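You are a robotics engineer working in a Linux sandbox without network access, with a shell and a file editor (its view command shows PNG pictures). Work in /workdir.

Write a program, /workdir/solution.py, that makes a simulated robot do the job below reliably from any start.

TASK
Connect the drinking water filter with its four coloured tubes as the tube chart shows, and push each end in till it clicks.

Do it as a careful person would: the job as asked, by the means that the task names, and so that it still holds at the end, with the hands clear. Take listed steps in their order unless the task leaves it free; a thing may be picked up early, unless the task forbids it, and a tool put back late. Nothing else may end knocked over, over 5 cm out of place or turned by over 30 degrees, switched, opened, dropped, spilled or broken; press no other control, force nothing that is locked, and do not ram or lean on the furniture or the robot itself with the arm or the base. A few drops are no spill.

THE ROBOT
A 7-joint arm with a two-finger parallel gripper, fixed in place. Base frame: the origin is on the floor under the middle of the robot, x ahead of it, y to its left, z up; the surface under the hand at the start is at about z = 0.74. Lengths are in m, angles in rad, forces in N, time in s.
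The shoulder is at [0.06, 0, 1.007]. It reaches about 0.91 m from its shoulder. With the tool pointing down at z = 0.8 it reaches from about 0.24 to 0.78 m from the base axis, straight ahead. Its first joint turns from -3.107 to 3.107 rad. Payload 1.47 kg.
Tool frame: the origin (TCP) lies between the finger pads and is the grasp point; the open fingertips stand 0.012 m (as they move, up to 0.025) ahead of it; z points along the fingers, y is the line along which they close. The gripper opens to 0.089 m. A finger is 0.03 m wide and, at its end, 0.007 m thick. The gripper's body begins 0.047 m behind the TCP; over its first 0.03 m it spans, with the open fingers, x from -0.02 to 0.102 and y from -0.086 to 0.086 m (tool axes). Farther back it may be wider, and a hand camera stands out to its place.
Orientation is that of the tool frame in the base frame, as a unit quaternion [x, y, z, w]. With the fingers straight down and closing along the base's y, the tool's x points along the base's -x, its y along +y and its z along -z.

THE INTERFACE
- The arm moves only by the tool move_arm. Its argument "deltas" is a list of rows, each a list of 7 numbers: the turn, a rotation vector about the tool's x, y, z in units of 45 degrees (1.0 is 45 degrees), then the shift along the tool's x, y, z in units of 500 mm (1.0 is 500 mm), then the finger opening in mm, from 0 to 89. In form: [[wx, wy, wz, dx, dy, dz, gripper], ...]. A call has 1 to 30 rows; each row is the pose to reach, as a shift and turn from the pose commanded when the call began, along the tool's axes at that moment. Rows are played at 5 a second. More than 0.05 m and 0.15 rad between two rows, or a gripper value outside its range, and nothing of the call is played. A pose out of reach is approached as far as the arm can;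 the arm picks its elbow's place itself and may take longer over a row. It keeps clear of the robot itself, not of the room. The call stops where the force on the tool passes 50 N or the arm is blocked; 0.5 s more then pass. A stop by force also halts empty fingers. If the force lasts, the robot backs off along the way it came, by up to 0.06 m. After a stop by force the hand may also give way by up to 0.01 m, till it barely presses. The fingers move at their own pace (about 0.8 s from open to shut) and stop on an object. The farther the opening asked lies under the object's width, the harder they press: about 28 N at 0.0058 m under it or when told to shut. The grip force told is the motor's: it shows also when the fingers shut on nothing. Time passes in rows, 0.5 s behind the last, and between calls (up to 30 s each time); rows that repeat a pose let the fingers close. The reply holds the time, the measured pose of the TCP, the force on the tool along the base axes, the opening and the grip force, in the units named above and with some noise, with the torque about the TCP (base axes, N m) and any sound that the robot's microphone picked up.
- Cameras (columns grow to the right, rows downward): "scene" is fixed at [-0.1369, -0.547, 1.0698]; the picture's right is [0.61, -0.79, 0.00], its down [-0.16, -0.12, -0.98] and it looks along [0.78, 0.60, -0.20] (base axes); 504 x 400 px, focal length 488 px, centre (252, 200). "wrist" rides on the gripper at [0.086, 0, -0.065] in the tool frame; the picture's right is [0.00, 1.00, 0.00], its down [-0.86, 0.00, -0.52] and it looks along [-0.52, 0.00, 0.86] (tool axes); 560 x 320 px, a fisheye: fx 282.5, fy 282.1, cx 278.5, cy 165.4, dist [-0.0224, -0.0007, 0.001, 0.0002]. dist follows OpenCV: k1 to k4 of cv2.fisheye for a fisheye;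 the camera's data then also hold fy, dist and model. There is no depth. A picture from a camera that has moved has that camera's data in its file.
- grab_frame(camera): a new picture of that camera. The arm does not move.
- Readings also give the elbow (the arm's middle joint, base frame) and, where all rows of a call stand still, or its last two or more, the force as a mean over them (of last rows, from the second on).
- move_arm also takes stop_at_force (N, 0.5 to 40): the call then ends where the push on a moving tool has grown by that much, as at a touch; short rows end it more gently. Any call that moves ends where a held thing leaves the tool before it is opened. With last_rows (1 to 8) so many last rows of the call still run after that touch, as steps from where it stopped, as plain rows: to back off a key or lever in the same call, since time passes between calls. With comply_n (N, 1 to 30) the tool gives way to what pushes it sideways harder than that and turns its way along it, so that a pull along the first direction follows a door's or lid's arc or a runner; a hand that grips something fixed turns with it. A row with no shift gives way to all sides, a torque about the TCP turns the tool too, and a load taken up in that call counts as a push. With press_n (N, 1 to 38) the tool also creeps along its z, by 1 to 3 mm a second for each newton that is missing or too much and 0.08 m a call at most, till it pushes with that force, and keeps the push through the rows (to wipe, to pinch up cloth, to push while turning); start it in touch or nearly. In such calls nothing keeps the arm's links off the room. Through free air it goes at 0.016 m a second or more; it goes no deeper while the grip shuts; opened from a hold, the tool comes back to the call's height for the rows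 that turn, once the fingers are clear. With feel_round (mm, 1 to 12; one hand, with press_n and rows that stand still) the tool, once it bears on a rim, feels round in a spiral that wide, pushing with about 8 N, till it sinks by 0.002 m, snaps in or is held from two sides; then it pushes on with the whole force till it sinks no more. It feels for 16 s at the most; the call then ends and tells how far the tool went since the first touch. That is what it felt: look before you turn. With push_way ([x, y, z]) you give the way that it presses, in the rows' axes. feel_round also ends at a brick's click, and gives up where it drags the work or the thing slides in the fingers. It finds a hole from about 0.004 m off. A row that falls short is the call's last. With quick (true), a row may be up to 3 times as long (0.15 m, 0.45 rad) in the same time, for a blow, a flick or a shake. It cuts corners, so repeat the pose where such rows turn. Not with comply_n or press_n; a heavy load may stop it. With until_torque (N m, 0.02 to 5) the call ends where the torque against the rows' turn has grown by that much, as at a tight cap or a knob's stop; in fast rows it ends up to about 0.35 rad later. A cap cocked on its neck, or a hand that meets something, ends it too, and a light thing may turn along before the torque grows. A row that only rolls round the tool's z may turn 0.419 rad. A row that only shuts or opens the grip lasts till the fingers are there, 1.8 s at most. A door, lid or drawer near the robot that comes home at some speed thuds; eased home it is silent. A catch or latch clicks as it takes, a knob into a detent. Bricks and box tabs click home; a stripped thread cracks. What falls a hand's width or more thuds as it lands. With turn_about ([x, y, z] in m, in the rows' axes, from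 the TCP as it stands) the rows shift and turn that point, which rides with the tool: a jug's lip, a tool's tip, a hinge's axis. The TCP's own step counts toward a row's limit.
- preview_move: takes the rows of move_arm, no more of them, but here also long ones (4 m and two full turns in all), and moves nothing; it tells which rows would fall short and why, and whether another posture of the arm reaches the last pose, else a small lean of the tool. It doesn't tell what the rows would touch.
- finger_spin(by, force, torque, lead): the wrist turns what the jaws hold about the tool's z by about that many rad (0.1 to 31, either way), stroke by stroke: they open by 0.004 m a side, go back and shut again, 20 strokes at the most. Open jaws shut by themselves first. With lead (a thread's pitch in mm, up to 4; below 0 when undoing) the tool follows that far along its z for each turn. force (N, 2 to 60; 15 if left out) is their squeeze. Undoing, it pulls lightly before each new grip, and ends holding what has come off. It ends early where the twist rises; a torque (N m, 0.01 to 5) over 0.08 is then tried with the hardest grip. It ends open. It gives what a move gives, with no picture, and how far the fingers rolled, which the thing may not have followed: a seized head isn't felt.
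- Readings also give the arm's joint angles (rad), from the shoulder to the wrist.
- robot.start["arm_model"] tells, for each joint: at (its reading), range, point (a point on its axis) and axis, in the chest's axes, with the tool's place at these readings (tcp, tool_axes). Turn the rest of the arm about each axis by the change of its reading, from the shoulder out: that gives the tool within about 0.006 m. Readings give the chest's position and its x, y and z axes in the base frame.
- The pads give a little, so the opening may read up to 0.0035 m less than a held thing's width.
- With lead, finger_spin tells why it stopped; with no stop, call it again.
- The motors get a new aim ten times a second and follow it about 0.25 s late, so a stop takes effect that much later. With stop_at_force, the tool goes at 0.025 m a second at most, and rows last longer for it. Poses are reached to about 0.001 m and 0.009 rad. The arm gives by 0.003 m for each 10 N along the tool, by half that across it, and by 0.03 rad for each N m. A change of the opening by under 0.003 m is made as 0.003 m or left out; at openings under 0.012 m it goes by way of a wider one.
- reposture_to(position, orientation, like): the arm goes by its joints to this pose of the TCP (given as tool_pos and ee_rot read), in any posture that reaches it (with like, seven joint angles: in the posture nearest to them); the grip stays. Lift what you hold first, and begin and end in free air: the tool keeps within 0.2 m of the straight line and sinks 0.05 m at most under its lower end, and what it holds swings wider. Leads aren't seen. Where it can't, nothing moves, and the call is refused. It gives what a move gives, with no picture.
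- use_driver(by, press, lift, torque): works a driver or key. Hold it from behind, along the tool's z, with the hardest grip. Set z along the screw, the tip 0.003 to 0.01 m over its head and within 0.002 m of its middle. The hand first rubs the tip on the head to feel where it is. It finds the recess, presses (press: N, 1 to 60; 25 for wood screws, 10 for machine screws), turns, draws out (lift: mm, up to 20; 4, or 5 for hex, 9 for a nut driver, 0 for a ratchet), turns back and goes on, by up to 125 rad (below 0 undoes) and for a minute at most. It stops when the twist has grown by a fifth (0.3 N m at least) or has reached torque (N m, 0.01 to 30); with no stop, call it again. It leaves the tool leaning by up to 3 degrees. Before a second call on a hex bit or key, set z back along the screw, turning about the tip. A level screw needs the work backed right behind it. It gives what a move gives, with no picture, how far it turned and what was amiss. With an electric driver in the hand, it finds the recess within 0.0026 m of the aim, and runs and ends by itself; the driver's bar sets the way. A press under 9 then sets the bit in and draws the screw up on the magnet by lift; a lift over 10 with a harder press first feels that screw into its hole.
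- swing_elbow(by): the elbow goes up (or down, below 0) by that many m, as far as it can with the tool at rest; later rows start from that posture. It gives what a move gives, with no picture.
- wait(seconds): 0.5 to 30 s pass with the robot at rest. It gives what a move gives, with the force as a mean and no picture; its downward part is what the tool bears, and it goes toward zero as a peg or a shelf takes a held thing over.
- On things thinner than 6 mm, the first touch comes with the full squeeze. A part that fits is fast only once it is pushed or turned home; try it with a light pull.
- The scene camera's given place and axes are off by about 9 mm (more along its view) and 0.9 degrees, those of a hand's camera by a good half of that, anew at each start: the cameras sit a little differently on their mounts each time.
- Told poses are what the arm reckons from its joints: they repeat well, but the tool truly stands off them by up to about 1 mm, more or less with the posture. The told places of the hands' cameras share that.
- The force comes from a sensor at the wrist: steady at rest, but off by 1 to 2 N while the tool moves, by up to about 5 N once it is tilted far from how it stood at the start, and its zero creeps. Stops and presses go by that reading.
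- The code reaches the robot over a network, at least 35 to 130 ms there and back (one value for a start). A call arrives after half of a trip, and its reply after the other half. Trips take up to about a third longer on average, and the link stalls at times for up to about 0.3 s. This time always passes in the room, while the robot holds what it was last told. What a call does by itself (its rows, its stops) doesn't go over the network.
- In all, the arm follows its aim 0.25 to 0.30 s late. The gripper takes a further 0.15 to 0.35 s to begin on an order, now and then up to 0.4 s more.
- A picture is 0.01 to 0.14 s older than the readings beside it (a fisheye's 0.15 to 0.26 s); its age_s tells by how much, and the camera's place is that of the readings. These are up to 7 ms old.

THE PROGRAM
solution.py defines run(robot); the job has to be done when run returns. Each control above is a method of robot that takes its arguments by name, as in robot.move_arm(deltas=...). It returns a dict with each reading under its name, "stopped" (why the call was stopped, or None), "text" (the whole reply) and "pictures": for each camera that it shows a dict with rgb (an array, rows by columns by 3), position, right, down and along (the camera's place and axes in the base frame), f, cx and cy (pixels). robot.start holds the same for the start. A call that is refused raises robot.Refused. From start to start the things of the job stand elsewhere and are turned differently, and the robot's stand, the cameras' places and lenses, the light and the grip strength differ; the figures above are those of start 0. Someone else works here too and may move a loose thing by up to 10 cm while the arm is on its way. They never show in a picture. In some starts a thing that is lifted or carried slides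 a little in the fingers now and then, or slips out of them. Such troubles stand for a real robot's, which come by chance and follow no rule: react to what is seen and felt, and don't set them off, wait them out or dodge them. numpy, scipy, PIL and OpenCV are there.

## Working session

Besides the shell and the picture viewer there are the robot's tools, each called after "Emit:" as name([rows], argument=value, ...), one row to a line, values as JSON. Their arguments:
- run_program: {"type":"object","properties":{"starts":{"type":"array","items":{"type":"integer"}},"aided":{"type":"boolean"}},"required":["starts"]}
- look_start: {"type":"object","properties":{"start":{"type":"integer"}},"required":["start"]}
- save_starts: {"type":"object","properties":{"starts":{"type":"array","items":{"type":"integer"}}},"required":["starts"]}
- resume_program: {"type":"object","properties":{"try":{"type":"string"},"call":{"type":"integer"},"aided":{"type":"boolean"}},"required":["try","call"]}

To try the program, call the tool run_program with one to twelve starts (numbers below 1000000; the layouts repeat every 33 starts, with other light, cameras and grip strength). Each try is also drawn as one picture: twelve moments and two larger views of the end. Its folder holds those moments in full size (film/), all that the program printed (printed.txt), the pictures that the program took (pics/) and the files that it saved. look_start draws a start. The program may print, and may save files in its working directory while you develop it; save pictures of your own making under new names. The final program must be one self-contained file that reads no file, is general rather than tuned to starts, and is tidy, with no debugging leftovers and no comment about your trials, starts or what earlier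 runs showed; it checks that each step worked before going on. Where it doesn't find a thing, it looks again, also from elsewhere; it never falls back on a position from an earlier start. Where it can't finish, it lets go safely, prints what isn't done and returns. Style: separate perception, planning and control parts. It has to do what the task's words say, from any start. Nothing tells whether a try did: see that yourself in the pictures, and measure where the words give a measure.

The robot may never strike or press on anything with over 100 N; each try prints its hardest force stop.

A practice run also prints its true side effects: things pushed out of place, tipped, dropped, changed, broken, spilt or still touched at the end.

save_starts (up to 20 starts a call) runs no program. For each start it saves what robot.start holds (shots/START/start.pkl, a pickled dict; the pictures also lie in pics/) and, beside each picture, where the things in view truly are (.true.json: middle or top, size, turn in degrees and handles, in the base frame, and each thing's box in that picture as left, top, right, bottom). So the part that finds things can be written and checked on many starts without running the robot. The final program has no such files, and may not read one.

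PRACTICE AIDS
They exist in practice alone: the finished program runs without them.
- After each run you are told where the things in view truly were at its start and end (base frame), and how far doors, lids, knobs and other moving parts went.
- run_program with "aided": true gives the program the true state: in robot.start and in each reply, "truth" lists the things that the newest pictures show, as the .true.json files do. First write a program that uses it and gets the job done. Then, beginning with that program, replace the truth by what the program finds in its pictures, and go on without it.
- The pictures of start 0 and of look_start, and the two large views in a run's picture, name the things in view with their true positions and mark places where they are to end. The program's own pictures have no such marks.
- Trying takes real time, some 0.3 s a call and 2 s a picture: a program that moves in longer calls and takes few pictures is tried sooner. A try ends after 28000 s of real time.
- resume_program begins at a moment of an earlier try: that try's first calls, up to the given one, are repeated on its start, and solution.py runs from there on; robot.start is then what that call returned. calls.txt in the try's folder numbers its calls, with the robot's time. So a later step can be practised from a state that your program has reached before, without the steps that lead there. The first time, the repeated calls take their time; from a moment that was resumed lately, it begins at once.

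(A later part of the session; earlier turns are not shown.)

View /workdir/viz/a.png

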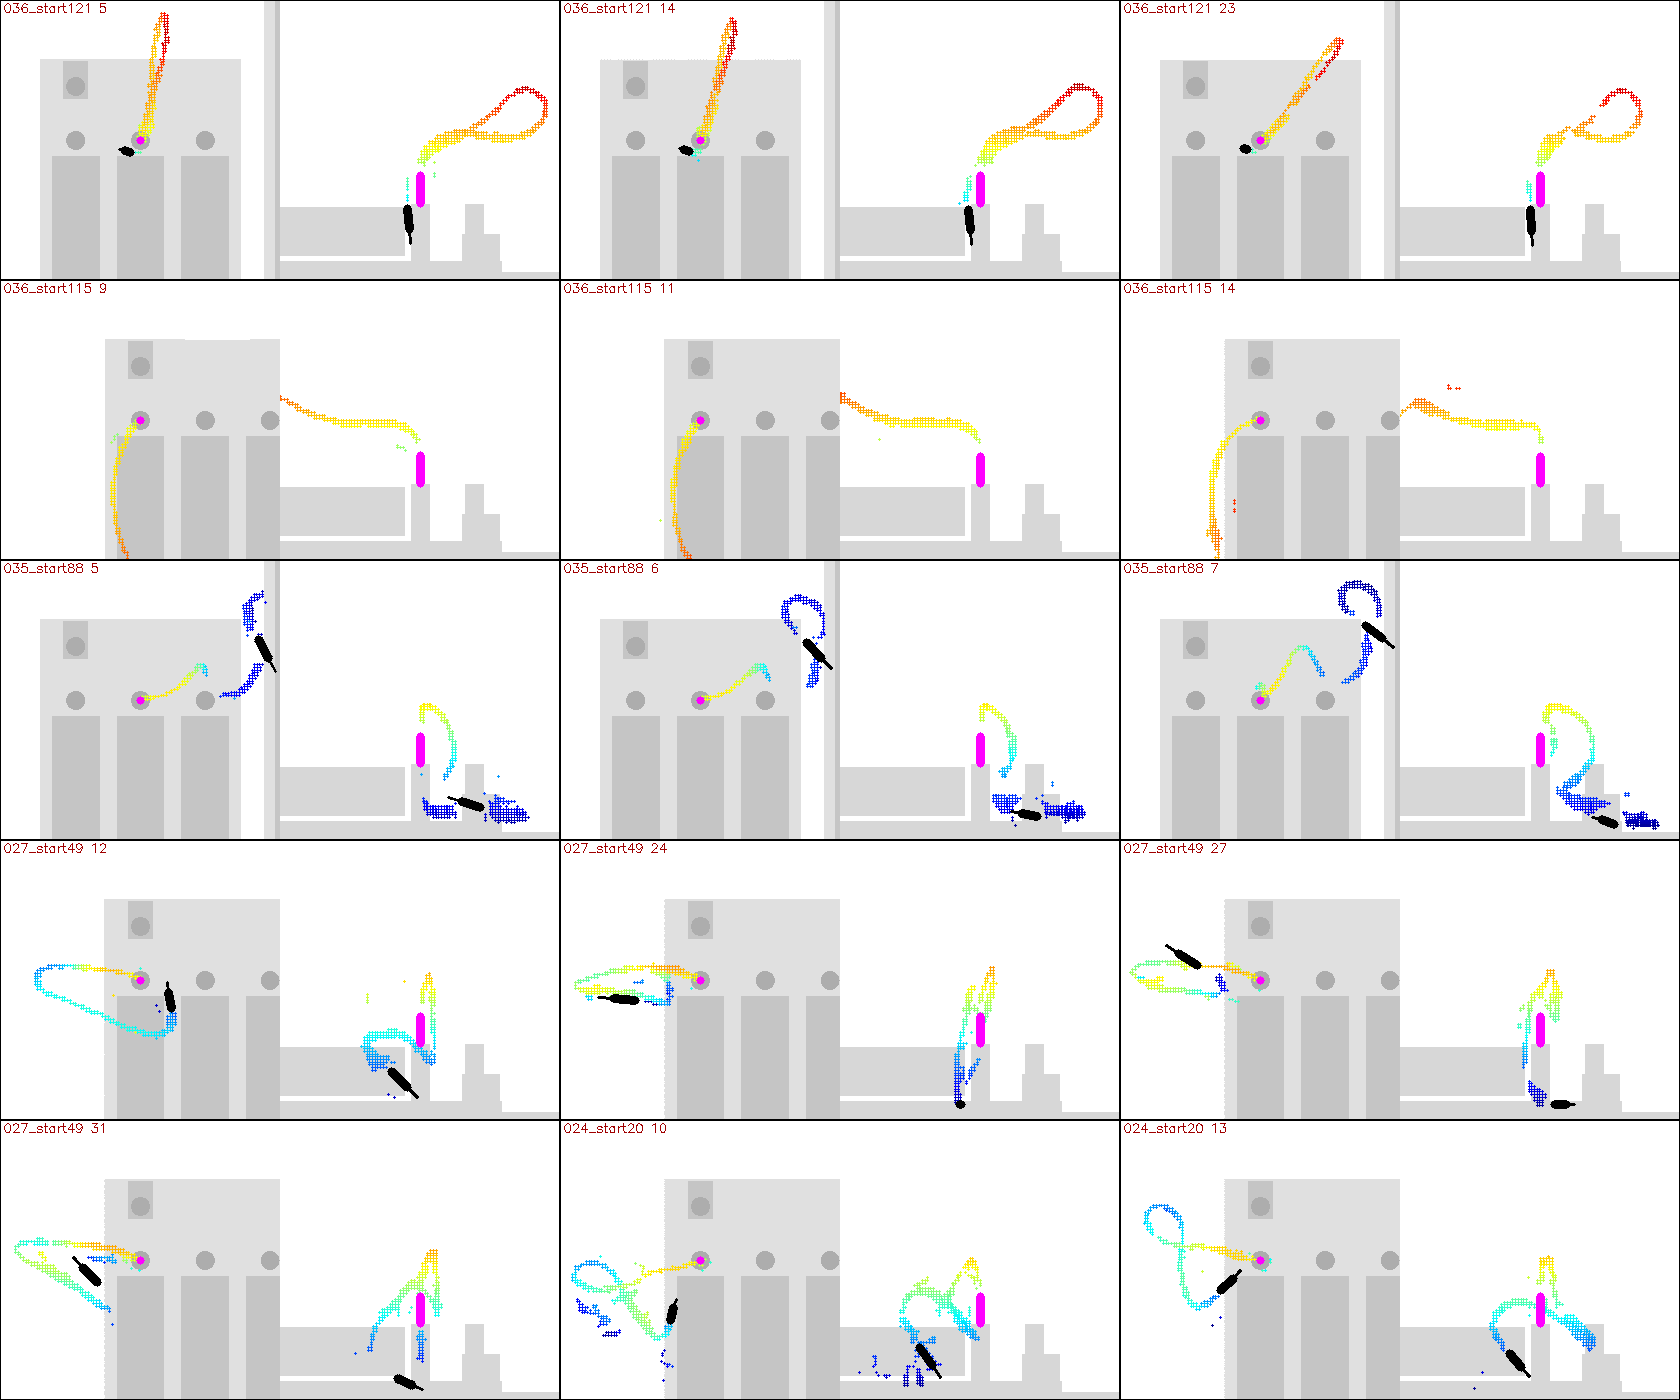

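```bash
cd /workdir && wc -l src/* && cat src/l_job.py
```

```text
   106 src/a_head.py
    93 src/b_view.py
   131 src/c_filter.py
    24 src/d_colour.py
   273 src/e_ends.py
   144 src/g_geom.py
   148 src/h_room.py
   491 src/i_plan.py
   126 src/k_arm.py
   549 src/l_job.py
  2085 total

class Eyes:
    """Takes pictures with the hand camera."""

    def __init__(self, arm):
        self.arm, self.mount, self.cast = arm, np.zeros(6), np.ones(3)

    def look(self, plugs=()):
        """A view with the fingers and the sleeves of some plugs blanked out."""
        reply = self.arm.robot.grab_frame(camera="wrist")
        dbg_pic(self.arm, reply, self.mount, self.cast)  #DBG
        view = View(reply["pictures"]["wrist"], self.mount, self.cast)
        fingers = hand_balls(self.arm.width)[:FINGERS]
        view.hide(self.arm.pose.at(fingers[:, :3]), fingers[:, 3])
        view.hide(np.reshape([plug.middle for plug in plugs], (-1, 3)), [SLEEVE_RADIUS] * len(plugs))
        return view

    def look_from(self, pose, room=None, plugs=()):
        if room:
            self.arm.travel(pose, room)
        else:
            self.arm.play(through(self.arm.aim, pose) + [pose] * 2)
        return self.look(plugs)

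    def overviews(self, room=None):
        """Views from high over the places where the filter may stand."""
        for x, y in ((0.6, 0.03), (0.55, 0.2), (0.55, -0.15), (0.45, 0.0)):
            azimuth = np.copysign(2.45, self.arm.aim.angles[0])
            yield self.look_from(viewpoint([x, y, TABLE_Z + PORT_HEIGHT], 0.34, azimuth, 0.26).in_reach(), room)

    def survey(self):
        """Calibrate the camera on the filter; gives the filter's pose and the views taken."""
        for overview in self.overviews():
            rough = search_filter(overview)
            if rough is None:
                continue
            way, views = np.sign(self.arm.aim.angles[0]), [overview]
            for y, distance, azimuth, tilt in SURVEY:
                target = rough.to_base([0.0, way * y, PORT_HEIGHT])
                views.append(self.look_from(viewpoint(target, distance, way * np.radians(azimuth), np.radians(tilt)).in_reach()))
            fitted = calibrate(views, rough)
            if fitted:
                self.mount, filter_ = fitted
                self.cast = white_balance(views[3], filter_)
                for view in views:
                    view.cast = self.cast
                return filter_, views
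        raise Trouble("the filter was not found")

    def follow_filter(self, scene):
        """Find the filter again, in case it has been moved."""
        for view in self.overviews(scene.room()):
            rough = search_filter(view, scene.filter.table_z)
            fits = [refit_filter([view], guess, (0.015, 0.006, 0.003)) for guess in (scene.filter, rough) if guess]
            fitted, rings = max(fits, key=lambda fit: fit[1])
            print(" follow", [(f.pose.round(3), n) for f, n in fits])  #DBG
            if rings >= 2:
                return scene.move_filter(fitted)
            if rough:
                return scene.move_filter(rough) if np.linalg.norm(rough.pose[:2] - scene.filter.pose[:2]) > 0.015 else None


class Hand:
    """Grips, carries and pushes in tube ends."""

    def __init__(self, arm):
        self.arm, self.hold, self.width, self.trail, self.unloaded = arm, None, 0.0, [], arm.wrench

    def end(self):
        return self.hold.end(self.arm.pose)

    def close_on(self, end, pose, approach, widths):
        over, self.unloaded = pose.shifted(approach * 0.025), self.arm.settled_wrench()
        arrived = self.arm.feel(self.arm.aim.towards(over) + over.towards(pose, 0.01) + [pose], 5)
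        if not arrived and np.linalg.norm(self.arm.pose.position - pose.position) > 0.003:
            raise Trouble("something is in the fingers' way")
        hold = Hold.taken(self.arm.pose, end)
        self.arm.grip(0.0)
        if not widths[0] < self.arm.width < widths[1]:
            raise Trouble("the fingers have not caught it")
        self.hold, self.width, self.trail = hold, self.arm.width, [pose]
        self.carry([pose.shifted(UP * 0.005)] * 2)

    def open(self):
        if self.arm.opening < OPENING:
            self.arm.grip(OPENING)
        self.hold = None

    def check(self):
        if self.arm.width < self.width - 0.004 or "left the tool" in self.arm.reply["text"]:
            self.hold = None
            raise Trouble("it slipped out of the fingers")

    def carry(self, poses, careful=False):
        done = self.arm.feel(poses, 5) if careful else self.arm.play(poses)
        self.trail += poses if done else poses[:self.arm.reached(poses)]
        self.check()
        if not done:
            raise Trouble("it is caught on the way")

    def draw_out(self, poses):
        """Draw what is held along some poses without turning it; False where something else comes along with it."""
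        pulls = []
        for pose in [pose for a, b in zip([self.arm.aim] + poses, poses) for pose in a.towards(b, 0.02)]:
            self.carry([pose] * 2, careful=True)
            pulls.append(np.linalg.norm(self.arm.settled_wrench()[0] - self.unloaded[0]))
            print("  pull %.2f" % pulls[-1])  #DBG
            if len(pulls) > 1 and min(pulls[-2:]) > TUBE_DRAG:
                return False
        return True

    def shed(self, room):
        """Rise and spread the fingers, as a bent tube may ride on them."""
        self.arm.rise(room)
        self.arm.grip(0.08)
        self.arm.grip(OPENING)

    def draw_back(self):
        """Take the open fingers off whatever is between them."""
        self.open()
        self.trail = []
        away = self.arm.aim.backed(0.09)
        self.arm.feel(through(self.arm.aim, away.in_reach()) + [away.in_reach()])

    def put_back(self):
        """Return what is held to where it was taken, and draw back."""
        if self.hold:
            self.arm.feel(self.trail[::-1], 5)
        self.draw_back()

    def height_over(self, top):
        print("   h", ((self.end().shoulder - top) * 1000).round(1))  #DBG
        return self.end().shoulder[2] - top[2]

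    def touch(self, spot, azimuth, start, force):
        """Lower the stem on a spot of a port's top, from a height: how far it sinks past the top, infinite if nothing stops it."""
        above = self.hold.upright(spot + UP * (STEM_LENGTH + start), azimuth)
        clear = self.arm.aim.shifted(UP * max(above.position[2] - self.arm.aim.position[2], 0.0))
        self.carry([clear] + clear.towards(above, 0.01) + [above])
        touched = not self.arm.go(above.shifted(-UP * (start + 0.011)), step=0.001, stop_at_force=force)
        self.check()
        depth = STEM_LENGTH - self.height_over(spot)
        return depth if touched and depth < 0.009 else np.inf

    def find_hole(self, top, azimuth):
        """Set the stem into a port's hole: feel how high the rim is, then try the likeliest places."""
        axes, search = np.array([heading(azimuth), heading(azimuth + np.pi / 2)]), HoleSearch()
        self.carry(self.arm.aim.towards(self.hold.upright(top + UP * (STEM_LENGTH + 0.008), azimuth), 0.01))
        self.unloaded = self.arm.settled_wrench()
        for offset in RIM_SPOTS:
            depth = self.touch(top + offset @ axes, azimuth, 0.008, 4)
            if np.isfinite(depth):
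                break
            search.missed(offset, depth)
        else:
            raise Trouble("the port is not felt")
        self.hold = Hold(self.hold.shoulder - depth * self.hold.axis, self.hold.lean)
        search.missed(offset, 0.0)
        for _ in range(TOUCHES):
            offset = search.best()
            depth = self.touch(top + offset @ axes, azimuth, 0.003, 6)
            print("  touch", offset * 1000, round(depth * 1000, 1))  #DBG
            if 0.0027 < depth < np.inf:
                return
            search.missed(offset, depth)
        raise Trouble("the port's hole was not found")

    def load(self, point):
        """The force on the hand, and its moment about a point."""
        force, torque = self.arm.wrench - self.unloaded
        return force, torque + np.cross(self.arm.pose.position - point, force)

    def push(self, top, lowest, limit):
        """Push down ever harder, twisting to and fro against the friction, till the click, a height or a force."""
        stem = top - UP * 0.005
        for twist in (0.07, *[-0.14, 0.14] * 9):
            force, moment = self.load(stem)
            print("   push %.1f" % (self.height_over(top) * 1000), force.round(1), moment.round(2), np.degrees(self.arm.pose.angles).round(1))  #DBG
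            if self.arm.clicks or self.height_over(top) < lowest or force[2] > limit:
                break
            aim = straight_push(self.arm.aim, stem, force, moment, 0.0 if np.hypot(*force[:2]) > 3.5 else 3.0)
            if not self.arm.go(aim.turned(UP * twist, stem), step=0.0025, rest=1):
                break
        self.arm.go(self.arm.pose)
        self.open()

    def seat(self, top, azimuth, lean):
        """Push an end that stands in a port: with a fresh grip, then with the fingertips on the back of its sleeve."""
        self.hold = Hold.planned(lean, 0.011)
        self.arm.go(self.hold.upright(top + UP * 0.008, azimuth), step=0.01)
        self.unloaded = self.arm.settled_wrench()
        self.arm.grip(0.0)
        if not SLEEVE_WIDTHS[0] < self.arm.width < SLEEVE_WIDTHS[1]:
            return self.open()
        self.push(top, 0.001, 34)
        if not self.arm.clicks:
            self.hold = Hold.pressing(lean)
            above = self.hold.upright(top + UP * (SLEEVE_LENGTH + STEM_LENGTH + 0.003), azimuth)
            self.arm.go(above, step=0.01)
            self.unloaded = self.arm.settled_wrench()
            self.arm.grip(0.01)
            if not self.arm.go(above.shifted(-UP * 0.022), step=0.002, stop_at_force=3):
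                self.push(top, SLEEVE_LENGTH - 0.001, 29)
            self.open()

    def insert(self, top, azimuth):
        lean, self.arm.clicks = self.hold.lean, 0
        self.find_hole(top, azimuth)
        self.push(top, 0.001, 34)
        if not self.arm.clicks:
            self.seat(top, azimuth, lean)


class Job:
    """Connects the tubes one after the other."""

    def __init__(self, robot):
        self.arm = Arm(robot)
        self.eyes, self.hand = Eyes(self.arm), Hand(self.arm)
        self.scene, self.failed, self.pinched = None, [], []

    def run(self):
        self.arm.opening = OPENING
        filter_, views = self.eyes.survey()
        self.scene = Scene(filter_)
        self.scene.note(views)
        for tube in TUBES:
            self.scene.places[tube] = likely_places(views, tube.colour, self.scene.room(), self.scene.free)[:2]
        self.connect_all()

    def connect_all(self):
        for _ in range(ROUNDS):
            for tube in TUBES:
                self.connect(tube)
            self.inspect()
            if not self.undone():
                break

    def undone(self):
        home = self.scene.plugged - self.scene.proud if self.scene else ()
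        return [f"{tube.colour} tube in {port}" for tube in TUBES for port in tube.ports if port not in home]

    def park(self):
        self.hand.open()
        if self.scene:
            with contextlib.suppress(Trouble):
                self.arm.rise(self.scene.room())

    def connect(self, tube):
        """Do whatever a tube still needs; after trouble, look again and go on from what is found."""
        for _ in range(ATTEMPTS):
            if self.pinched.count(tube) >= 2:
                return
            try:
                dbg_state(self)  #DBG
                for port in self.scene.proud.intersection(tube.ports):
                    self.press_again(tube, port)
                if not self.scene.plugs(tube):
                    self.plug_first(tube)
                    dbg_state(self)  #DBG
                if len(self.scene.plugs(tube)) == 1:
                    self.plug_second(tube)
                return
            except Trouble as trouble:
                print(f"The {tube.colour} tube: {trouble}.")
                if self.hand.trail and not self.hand.hold:
                    self.scene.places[tube] = [[*self.arm.pose.position[:2], TABLE_Z + 0.02]] + self.scene.places[tube][:1]
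                self.hand.put_back()
                self.hand.shed(self.scene.room())
                self.eyes.follow_filter(self.scene)

    def places_to_look(self, tube):
        """Where a tube's loose ends may be: first the known places, then what a scan of the table shows."""
        known = list(np.array(self.scene.places[tube]))
        yield from known
        last = known[0][:2] if known else self.arm.aim.position[:2]
        for x, y in sorted(SCAN, key=lambda place: np.linalg.norm(place - last)):
            pose = viewpoint([x, y, TABLE_Z], 0.36, azimuth_of((x, y)), 0.1).in_reach()
            room = self.scene.room()
            yield from likely_places([self.eyes.look_from(pose, room)], tube.colour, room, self.scene.free)[:2]

    def locate(self, tube, places, views=()):
        """A tube's loose ends, from as many views of some places as it takes."""
        plugs, views = self.scene.plugs(tube), list(views)
        for place in places:
            for _ in range(2):
                room = self.scene.room()
                poses = plan_views(place, self.arm.aim, room, 0.85 if plugs else 0.35, [unit(view.place - place) for view in views])
                views = views[-4:] + [self.eyes.look_from(pose, room, plugs) for pose in poses]
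                ends = find_ends(views, tube.colour, self.scene.free)[:2 - len(plugs)] if poses else []
                for end in ends: dbg_end(end, tube.colour, "found%d" % len(end.views))  #DBG
                if poses:
                    self.scene.note(views[-2:])
                if not ends or ends[0].match > 0.75 and min(np.linalg.norm(view.place - ends[0].middle) for view in ends[0].views) < 0.3:
                    break
                place = ends[0].middle
            if ends:
                levels = [room.floor(end.middle) + LYING_HEIGHT for end in ends]
                return [fit_end(end.views, end, tube.colour, level) if lies_flat(end, level) else end for end, level in zip(ends, levels)]
        return []

    def trace(self, tube):
        """See how a half-connected tube runs, and where its free end is."""
        (plug,), room, (end, course) = self.scene.plugs(tube), self.scene.room(), self.scene.hanging[tube]
        target = (plug.shoulder + course.mean(0)) / 2
        views = [self.eyes.look_from(pose, room, [plug]) for pose in loop_views(target, self.arm.aim, room)]
        points = trace_tube(views, tube.colour, plug.shoulder, self.scene.free)
        course = joined(points, [plug])
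        print(" traced", len(views), len(course))  #DBG
        if len(course) < 30:
            raise Trouble("it is not where it was plugged in")
        places = [end.middle for end in find_ends(views, tube.colour, self.scene.free)[:1]] + [course[course[:, 2].argmin()], end.middle]
        self.scene.hanging[tube] = Hanging(End(places[0] - UP * SLEEVE_LENGTH / 2, -UP), course)
        ends = self.locate(tube, places, views)
        if not ends:
            raise Trouble("its free end was not found")
        course = thinned(joined(points, [plug, ends[0]]), ends[0].views, tube.colour)
        print(" retraced", len(course))  #DBG
        self.scene.hanging[tube] = Hanging(ends[0], course[np.linalg.norm(course - ends[0].middle, axis=1) > 0.02])
        return self.scene.hanging[tube]

    def take(self, tube, grasp, room):
        """Grip an end, after a last look at it from close by."""
        self.failed.append(grasp.pose)
        above = grasp.pose.shifted(grasp.approach * APPROACH)
        entry = side_entry(above, room)
        if entry: print(" entry", (entry.position - above.position).round(3))  #DBG
        if not (self.arm.travel(entry or above, room) and (not entry or self.arm.feel(entry.towards(above, 0.01) + [above] * 3))):
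            raise Trouble("the hand does not get to it")
        view = self.eyes.look(self.scene.plugs(tube))
        end, level = grasp.end, room.floor(grasp.end.middle) + LYING_HEIGHT
        end = fit_end([view], end, tube.colour, level) if lies_flat(end, level) else fit_end(end.views + [view], end, tube.colour)
        dbg_end(end, tube.colour, "take")  #DBG
        seen = end.match > MIN_MATCH and overlap(end, patch_of(view, end, tube.colour)) > 0.5
        if not seen or np.linalg.norm(end.middle - grasp.end.middle) > 0.008:
            raise Trouble("the end is not where it was")
        self.hand.close_on(end, grasp.hold.on(end, grasp.side, grasp.pose.angles[0]), grasp.approach, SLEEVE_WIDTHS)

    def take_piece(self, grasp, room):
        """Grip a tube somewhere between its ends."""
        self.failed.append(grasp.pose)
        if not self.arm.travel(grasp.pose.shifted(grasp.approach * APPROACH), room):
            raise Trouble("it is out of reach")
        self.hand.close_on(grasp.end, grasp.pose.shifted(-UP * 0.0015), grasp.approach, TUBE_WIDTHS)

    def lift(self, tube, pitch, room):
        hold, end = self.hand.hold, self.hand.end()
        course = np.concatenate([self.scene.lying[tube], [end.shoulder - end.axis * tube.length / 2]])
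        drag = drag_path(self.arm.aim, course, room)
        print(" drag", len(drag))  #DBG
        if not self.hand.draw_out(drag):
            self.pinched.append(tube)
            raise Trouble("it is pinched and drags something along")
        over = self.hand.end().middle - (0.0 if drag else 0.06) * end.axis
        path = lift_path(hold, self.arm.aim, [*over[:2], CARRY_Z], pitch)
        self.scene.lying[tube] = np.zeros((0, 3))
        self.hand.carry(path + path[-1:] * 2, careful=True)

    def move_tube(self, tube, ends, room, planner):
        """Lay a tube down in front of the filter, where it is easy to take."""
        grasp = plan_move(ends, self.scene.lying[tube], room, planner, self.failed)
        piece = None if grasp and grasp.cost < 4 else plan_piece(self.scene.lying[tube], room.adding(ends), self.failed)
        print(" move", [g and (round(g.cost, 1), round(np.degrees(g.hold.lean)), np.degrees(g.pose.angles).round(), g.pose.position.round(3)) for g in (grasp, piece)])  #DBG
        if piece and (grasp is None or piece.cost + 2 < grasp.cost):
            ways, lead = (-1, 1), azimuth_of(piece.end.middle - self.scene.lying[tube].mean(0)) - piece.pose.angles[0]
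            self.take_piece(piece, room)
        elif grasp:
            ways, lead = (trailing_side(grasp, ends, self.scene.lying[tube]),), 0.0
            self.take(tube, grasp, room)
        else:
            raise Trouble("no part of it can be taken")
        self.lift(tube, 0.0, room)
        self.lay_down(tube, room, ways, lead)

    def lay_down(self, tube, room, ways, lead):
        """Draw a hanging tube along the table and let it go; the hand moves `lead` off its own azimuth."""
        hold = self.hand.hold
        first, last = plan_lay_down(tube, self.arm.aim, room, ways)
        angles = [wrap(azimuth_of(last - first) - lead), np.pi / 2 - hold.lean]
        print(" lay", first, last)  #DBG
        above = Pose.holding(hold.shoulder, [*first[:2], CARRY_Z], [angles[0], 0.0])
        low, down = (Pose.holding(hold.shoulder, last + UP * height, angles) for height in (0.02, 0.0015))
        self.hand.carry(carry_path(hold, self.arm.aim, above, self.scene.filter))
        self.hand.carry([pose.in_reach() for pose in above.towards(low, 0.025)], careful=True)
        self.arm.go(down, step=0.005, stop_at_force=4)
        self.hand.open()
        self.hand.trail = []
        self.arm.go(self.arm.aim.shifted(UP * 0.06))
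        self.scene.places[tube] = [last - (0.02 + 0.1 * abs(np.sin(lead))) * unit(last - first)]

    def spread(self, sweep, room):
        """Part the legs of a folded tube with a finger."""
        print(" spread", sweep[0].position, sweep[-1].position, np.degrees(sweep[0].angles))  #DBG
        if not self.arm.travel(sweep[0].shifted(UP * APPROACH), room):
            raise Trouble("it is out of reach")
        self.arm.go(sweep[0], rest=2, step=0.003, stop_at_force=4)
        height = max(self.arm.pose.position[2] - sweep[0].position[2], 0.0)
        self.arm.feel([pose.shifted(UP * height) for pose in sweep + sweep[-1:]], 5)
        self.arm.go(self.arm.aim.shifted(UP * 0.06))

    def plug_first(self, tube):
        for moves in range(4):
            ends = self.locate(tube, self.places_to_look(tube))
            if ends:
                self.scene.places[tube] = [np.mean([end.middle for end in ends], axis=0)]
            room = self.scene.room(without=tube)
            planner = FirstPlanner(tube, room)
            plan = plan_first(ends, self.scene.lying[tube], room, planner, self.failed)
            if plan: print(" plan %.1f %.1f lean %.0f" % (plan[0], plan[1].cost, np.degrees(plan[1].hold.lean)), np.degrees(plan[1].pose.angles).round(), plan[2])  #DBG
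            if plan and plan[0] < 9 + 8 * moves:
                break
            if moves % 2 == 0 and (sweep := plan_spread(ends, self.scene.lying[tube], room)):
                self.spread(sweep, room)
            else:
                self.move_tube(tube, ends, room, planner)
        else:
            raise Trouble("no end lies well enough to be taken")
        _, grasp, side = plan
        self.take(tube, grasp, room)
        self.lift(tube, HOVER_PITCH, room)
        side = hanging_side(self.eyes.look(), tube, self.hand.end(), self.arm.pose) or side
        _, port, azimuth = planner.best(self.hand.hold, side)
        print(" first", port, round(np.degrees(azimuth)), side)  #DBG
        hold = self.hand.hold
        landing = landing_pose(tube, hold, self.scene.filter.port(port), azimuth, side)
        hover = Pose.holding(hold.shoulder, hold.end(landing).shoulder + UP * 0.09, [azimuth, HOVER_PITCH]).in_reach()
        self.hand.carry(carry_path(hold, self.arm.aim, hover, self.scene.filter) + [hover] * 3)
        top = self.aim_at(port)
        self.scene.hanging[tube] = expected_hanging(tube, top, hanging_azimuth(tube, azimuth, side), room)
        self.hand.carry(self.arm.aim.towards(landing_pose(tube, hold, top, azimuth, side).in_reach(), 0.012))
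        self.insert(tube, port, top, azimuth)

    def rearrange(self, tube, hanging, port):
        """Bring a half-connected tube's free end to where it is easier to take."""
        room, plug = self.scene.room(without=tube), End(self.scene.filter.port(port), -UP)
        later = functools.partial(FirstPlanner(tube, room).second_cost, port)
        way = azimuth_of((hanging.course.mean(0) if tube.splay else hanging.end.middle) - plug.shoulder)
        print(" rearrange way %.0f later %.1f" % (np.degrees(way), later(way)))  #DBG
        if tube.splay and (move := plan_shift(hanging, plug, later, room, self.failed)):
            self.lift_over(tube, plug, *move)
        elif azimuths := plan_swivel(hanging, plug, way, later, room):
            print(" swivel", np.degrees(azimuths))  #DBG
            self.swivel(tube, plug.shoulder, *azimuths)
        else:
            return False
        return True

    def lift_over(self, tube, plug, grasp, angle, shift):
        """Lift a free end over whatever holds it, and let it go at another place."""
        end, course = self.scene.hanging[tube]
        if grasp.end is end:
            self.take(tube, grasp, self.scene.room())
        else:
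            self.take_piece(grasp, self.scene.room())
        path = shift_path(self.arm.aim, plug, angle, shift - UP * 0.005)
        self.hand.carry(path[:-1], careful=True)
        self.arm.feel(path[-1:] * 2, 3)
        self.hand.draw_back()
        self.scene.move_hanging(tube, angle, shift)
        self.hand.shed(self.scene.room())

    def swivel(self, tube, top, before, after):
        """Turn a plugged end in its port."""
        poses = [EASY_HOLD.upright(top + UP * 0.003, azimuth) for azimuth in np.linspace(before, after, 2 + int(abs(after - before) / 0.06))]
        if not self.arm.travel(poses[0].backed(APPROACH), self.scene.room()):
            raise Trouble("the hand does not get to its plug")
        self.hand.close_on(End(top, -UP), poses[0], -poses[0].frame[:, 2], SLEEVE_WIDTHS)
        self.arm.play(poses + poses[-1:] * 3, until_torque=0.4)
        self.scene.move_hanging(tube, self.arm.pose.angles[0] - before)
        self.hand.draw_back()

    def plug_second(self, tube):
        (plug,), (first, port) = self.scene.plugs(tube), sorted(tube.ports, key=lambda port: port not in self.scene.plugged)
        top = self.scene.filter.port(port)
        for changes in range(3):
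            hanging = self.trace(tube)
            swing = plan_second(hanging, plug, top, self.scene.room(without=tube), self.failed)
            print(" cost", swing and (round(swing.cost, 1), round(swing.grasp.cost, 1)))  #DBG
            dbg_state(self)  #DBG
            if changes == 2 or swing and good_enough(tube, swing, changes) or not self.rearrange(tube, hanging, first):
                break
        if not swing:
            raise Trouble("its free end does not hang well enough to be taken")
        print(" second %s %.1f %.1f lean %.0f" % (port, swing.cost, swing.grasp.cost, np.degrees(swing.grasp.hold.lean)), np.degrees(swing.grasp.pose.angles).round(), "round %.0f to %.0f" % (np.degrees(swing.around), np.degrees(swing.azimuth)), "wide", swing.wide)  #DBG
        self.take(tube, swing.grasp, self.scene.room())
        path = through(self.arm.aim, *swing_path(self.hand.hold, self.arm.aim, plug, top, swing))
        self.hand.carry(path + path[-1:] * 3, careful=True)
        self.insert(tube, port, self.aim_at(port), swing.azimuth)

    def aim_at(self, port):
        """The top of a port, from a look close over it."""
        view = self.eyes.look()
        fitted, rings = refit_filter([view], self.scene.filter, (0.008, 0.003))
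        pixel = find_ring(view, fitted.port(port), 0.003)
        print(" aim", rings, ((fitted.pose - self.scene.filter.pose) * 1000).round(1), pixel is not None and ((view.on_level(pixel, fitted.pose[2]) - self.scene.filter.port(port)) * 1000).round(1))  #DBG
        if pixel is None and rings < 2:
            raise Trouble("its port is not where it was")
        if rings >= 3:
            self.scene.move_filter(fitted)
        return fitted.port(port) if pixel is None else view.on_level(pixel, fitted.pose[2])

    def insert(self, tube, port, top, azimuth):
        self.hand.insert(top, azimuth)
        self.confirm(tube, port, top)
        self.failed.clear()

    def press_again(self, tube, port):
        top, room, hold = self.scene.filter.port(port), self.scene.room(without=tube), EASY_HOLD
        azimuth = AZIMUTHS[np.argmin(insertion_costs(hold, top, room) + self.scene.crowding(tube, top))]
        if not self.arm.travel(hold.upright(top + UP * 0.008, azimuth).backed(0.06), self.scene.room()):
            raise Trouble(f"the hand does not get to {port}")
        self.arm.clicks = 0
        self.hand.seat(top, azimuth, hold.lean)
        self.confirm(tube, port, top)

    def confirm(self, tube, port, top):
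        """Draw back from a port and make sure that the end sits in it."""
        self.hand.draw_back()
        height = plug_height(self.eyes.look(), tube.colour, top)
        print(" PLUGGED", tube.colour, port, self.arm.clicks, height)  #DBG
        dbg_end(End(top, -UP), tube.colour, "plug")  #DBG
        self.scene.record(port, 0.0 if self.arm.clicks else height)
        if port not in self.scene.plugged - self.scene.proud:
            self.scene.places[tube] = [top - UP * 0.05]
            raise Trouble(f"it has not clicked home in {port}")

    def inspect(self):
        """Look at the plugs from both ends of the filter, and take back those that are not home."""
        for side in (1, -1) if self.arm.aim.position[1] > self.scene.filter.pose[1] else (-1, 1):
            views = [self.eyes.look_from(pose, self.scene.room()) for pose in inspection_views(self.scene.room(), side)]
            heights = {port: standing_height(views, tube.colour, self.scene.filter.port(port))
                       for tube in TUBES for port in self.scene.plugged.intersection(tube.ports) if PORTS[port][1] * side > 0}
            seen = {port: height for port, height in heights.items() if height is not None}
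            print(" inspect", {port: round(height * 1000, 1) for port, height in seen.items()})  #DBG
            usual = np.clip(np.median([*seen.values(), 0.001]), 0.0, 0.003)
            for port, height in seen.items():
                self.scene.record(port, height - usual)


def run(robot):
    job = Job(robot)
    try:
        job.run()
    except Cap: return print('Stopping: cap', job.undone())  #DBG
    except (Trouble, robot.Refused) as trouble:
        print(f"Stopping: {trouble}.")
        job.hand.put_back()
    job.park()
    print("Not done: " + ", ".join(job.undone()) if job.undone() else "All eight ends are home.")
```

```bash
cd /workdir && cat src/k_arm.py && cat build.sh final.sh
```

```text
# --------------------------------------------------------------------------------------------------------------
# Control: the arm, the eyes, the hand and the job
# --------------------------------------------------------------------------------------------------------------

class Trouble(Exception):
    """A step did not work out."""


class Arm:
    """Moves the hand through poses and keeps the newest readings."""

    def __init__(self, robot):
        self.robot, self.clicks = robot, 0
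        self.opening = min(robot.start["gripper_width"], 0.089)
        if robot.start["grip_force"] > 10: self.opening = 0.0  #DBG
        self._read(robot.start, azimuth_of(robot.start["tool_pos"] - SHOULDER) - robot.start["joint angles"][6])
        self.aim = self.pose

    def _read(self, reply, azimuth):
        self.reply = reply
        self.clicks += any(line.startswith("heard") and ("snap" in line or "click" in line) for line in reply["text"].splitlines())
        self.width = reply["gripper_width"]
        self.wrench = np.array([reply["contact_force"], reply["ft_torque"]], float)
        self.pose = Pose(reply["tool_pos"], hand_angles(Rotation.from_quat(reply["ee_rot"]).as_matrix()))
        self.pose.angles[0] = azimuth + wrap(self.pose.angles[0] - azimuth)

    def _rows(self, poses):
        return [[*map(float, Rotation.from_matrix(self.aim.frame.T @ pose.frame).as_rotvec() / (np.pi / 4)),
                 *map(float, (pose.position - self.aim.position) @ self.aim.frame / 0.5), self.opening * 1000]
                for pose in poses]

    def play(self, poses, **options):
        """Run through poses; False if the arm stopped or fell short."""
        poses = [pose for a, b in zip([self.aim] + poses, poses) for pose in a.towards(b, 0.048, 0.145)]
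        for first in range(0, len(poses), 30):
            part = poses[first:first + 30]
            self._read(self.robot.move_arm(deltas=self._rows(part), **options), part[len(part) // 2].angles[0])
            dbg_move(self, part[-1])  #DBG
            if self.reply["stopped"] or "out of reach" in self.reply["text"]:
                self.aim = self.pose
                return False
            self.aim = part[-1]
        return True

    def go(self, goal, rest=0, step=0.04, **options):
        return self.play(self.aim.towards(goal, step) + [goal] * rest, **options)

    def reached(self, poses):
        """The number of the pose that the hand is nearest to."""
        return int(np.argmin([pose.distance(self.pose) for pose in poses]))

    def feel(self, poses, force=4):
        """Run slowly through poses; False where something resists twice, as a single stop may be the sensor's drift."""
        stuck = None
        while not self.play(poses, stop_at_force=force):
            if not self.reply["stopped"] or stuck and stuck.distance(self.pose) < 0.02:
                return False
            stuck, poses = self.pose, poses[self.reached(poses):]
        return True

    def follow(self, route, room):
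        """Run along a route, feeling the way near tubes and just after; go back where something resists."""
        route = [self.aim] + route + route[-1:] * 2
        near = room.gaps(route)[1].min(1) < 0.012
        for careful, part in itertools.groupby(range(1, len(route)), lambda i: near[max(i - 3, 0):i + 1].any()):
            poses = [route[i] for i in part]
            if not (self.feel(poses) if careful else self.play(poses)):
                if self.reply["stopped"]:
                    print("   RESISTS")  #DBG
                    self.play(route[:max(self.reached(route), 1)][::-1])
                return False
        return True

    def settled_wrench(self):
        """The force and the torque at rest, as a mean of a few readings."""
        readings = [self.robot.wait(seconds=0.5) for _ in range(3)]
        return np.mean([[reading["contact_force"], reading["ft_torque"]] for reading in readings], axis=0)

    def grip(self, opening):
        self.opening = opening
        self.play([self.aim] * 4)

    def drifted(self):
        """Whether the elbow or the wrist has wandered off the upright posture, as they do over many moves."""
        joints = self.reply["joint angles"]
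        return abs(joints[2]) > 0.9 or abs(joints[4]) > 1.7 or abs(joints[6] + self.aim.angles[0] - self.aim.bearing()) > 1.7

    def rise(self, room):
        """Take the hand up into free air; where a tube holds it, slip out sideways first."""
        if self.follow(plan_route(self.aim, station_over(self.aim), room), room) or self.pose.position[2] > STATION_Z - 0.06:
            return
        start = self.aim
        for way in (0.0, -1.0, -1j, 1j, 1.0):
            aside = start.shifted(0.07 * abs(way) * heading(start.angles[0] + np.angle(way))).in_reach()
            route = [start] + through(start, aside, aside.shifted(UP * (STATION_Z - aside.position[2])).in_reach())
            solid = room.gaps(route)[0].min(1)
            if solid.min() >= min(solid[0], 0.005):
                if self.feel(route) or self.pose.position[2] > STATION_Z - 0.06:
                    return
                print("   HELD", way)  #DBG
                self.play(route[:max(self.reached(route), 1)][::-1])
        raise Trouble("the hand is caught")

    def straighten(self, pose, room):
        """Rise into free air and go to a pose there, arriving with the elbow up."""
        self.rise(room)
        like = [pose.bearing(), 0.0, 0.0, 1.8, 0.0, 1.3, pose.bearing() - pose.angles[0]]
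        try:
            reply = self.robot.reposture_to(position=pose.position.tolist(), like=[float(angle) for angle in like],
                                            orientation=Rotation.from_matrix(pose.frame).as_quat().tolist())
        except self.robot.Refused as refusal:
            print("The arm keeps its posture:", refusal)
            return
        self._read(reply, pose.angles[0])
        print("   reposture")  #DBG
        dbg_move(self, pose)  #DBG
        self.aim = self.pose if reply["stopped"] else pose

    def travel(self, goal, room):
        """Take the empty hand to a goal and let it settle there; False if it did not get there."""
        if not self.drifted() and self.follow(plan_route(self.aim, goal, room), room) and not self.drifted():
            return True
        self.straighten(station_over(goal), room)
        return self.follow(plan_route(self.aim, goal, room), room)

#!/bin/sh
# build.sh [extra.py] : development build
cat src/[a-k]_*.py dev/dbg.py src/l_job.py $1 > solution.py
#!/bin/sh
# final.sh : the build without development aids
python - <<'F'
import glob,re
text=''
for f in sorted(glob.glob('src/[a-l]_*.py')):
    text+=''.join(l for l in open(f) if '#DBG' not in l)+'\n\n'
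text=re.sub(r'\n{4,}','\n\n\n',text)
text=re.sub(r'\n\n\n(    )',r'\n\n\1',text).strip()+'\n'
text=re.sub(r'(# -{20,}\n)\n(class|def)',r'\1\n\n\2',text)
open('solution.py','w').write(text)
F
python -m pyflakes solution.py 2>/dev/null; python -c "import ast;ast.parse(open('solution.py').read())"; wc solution.py
```

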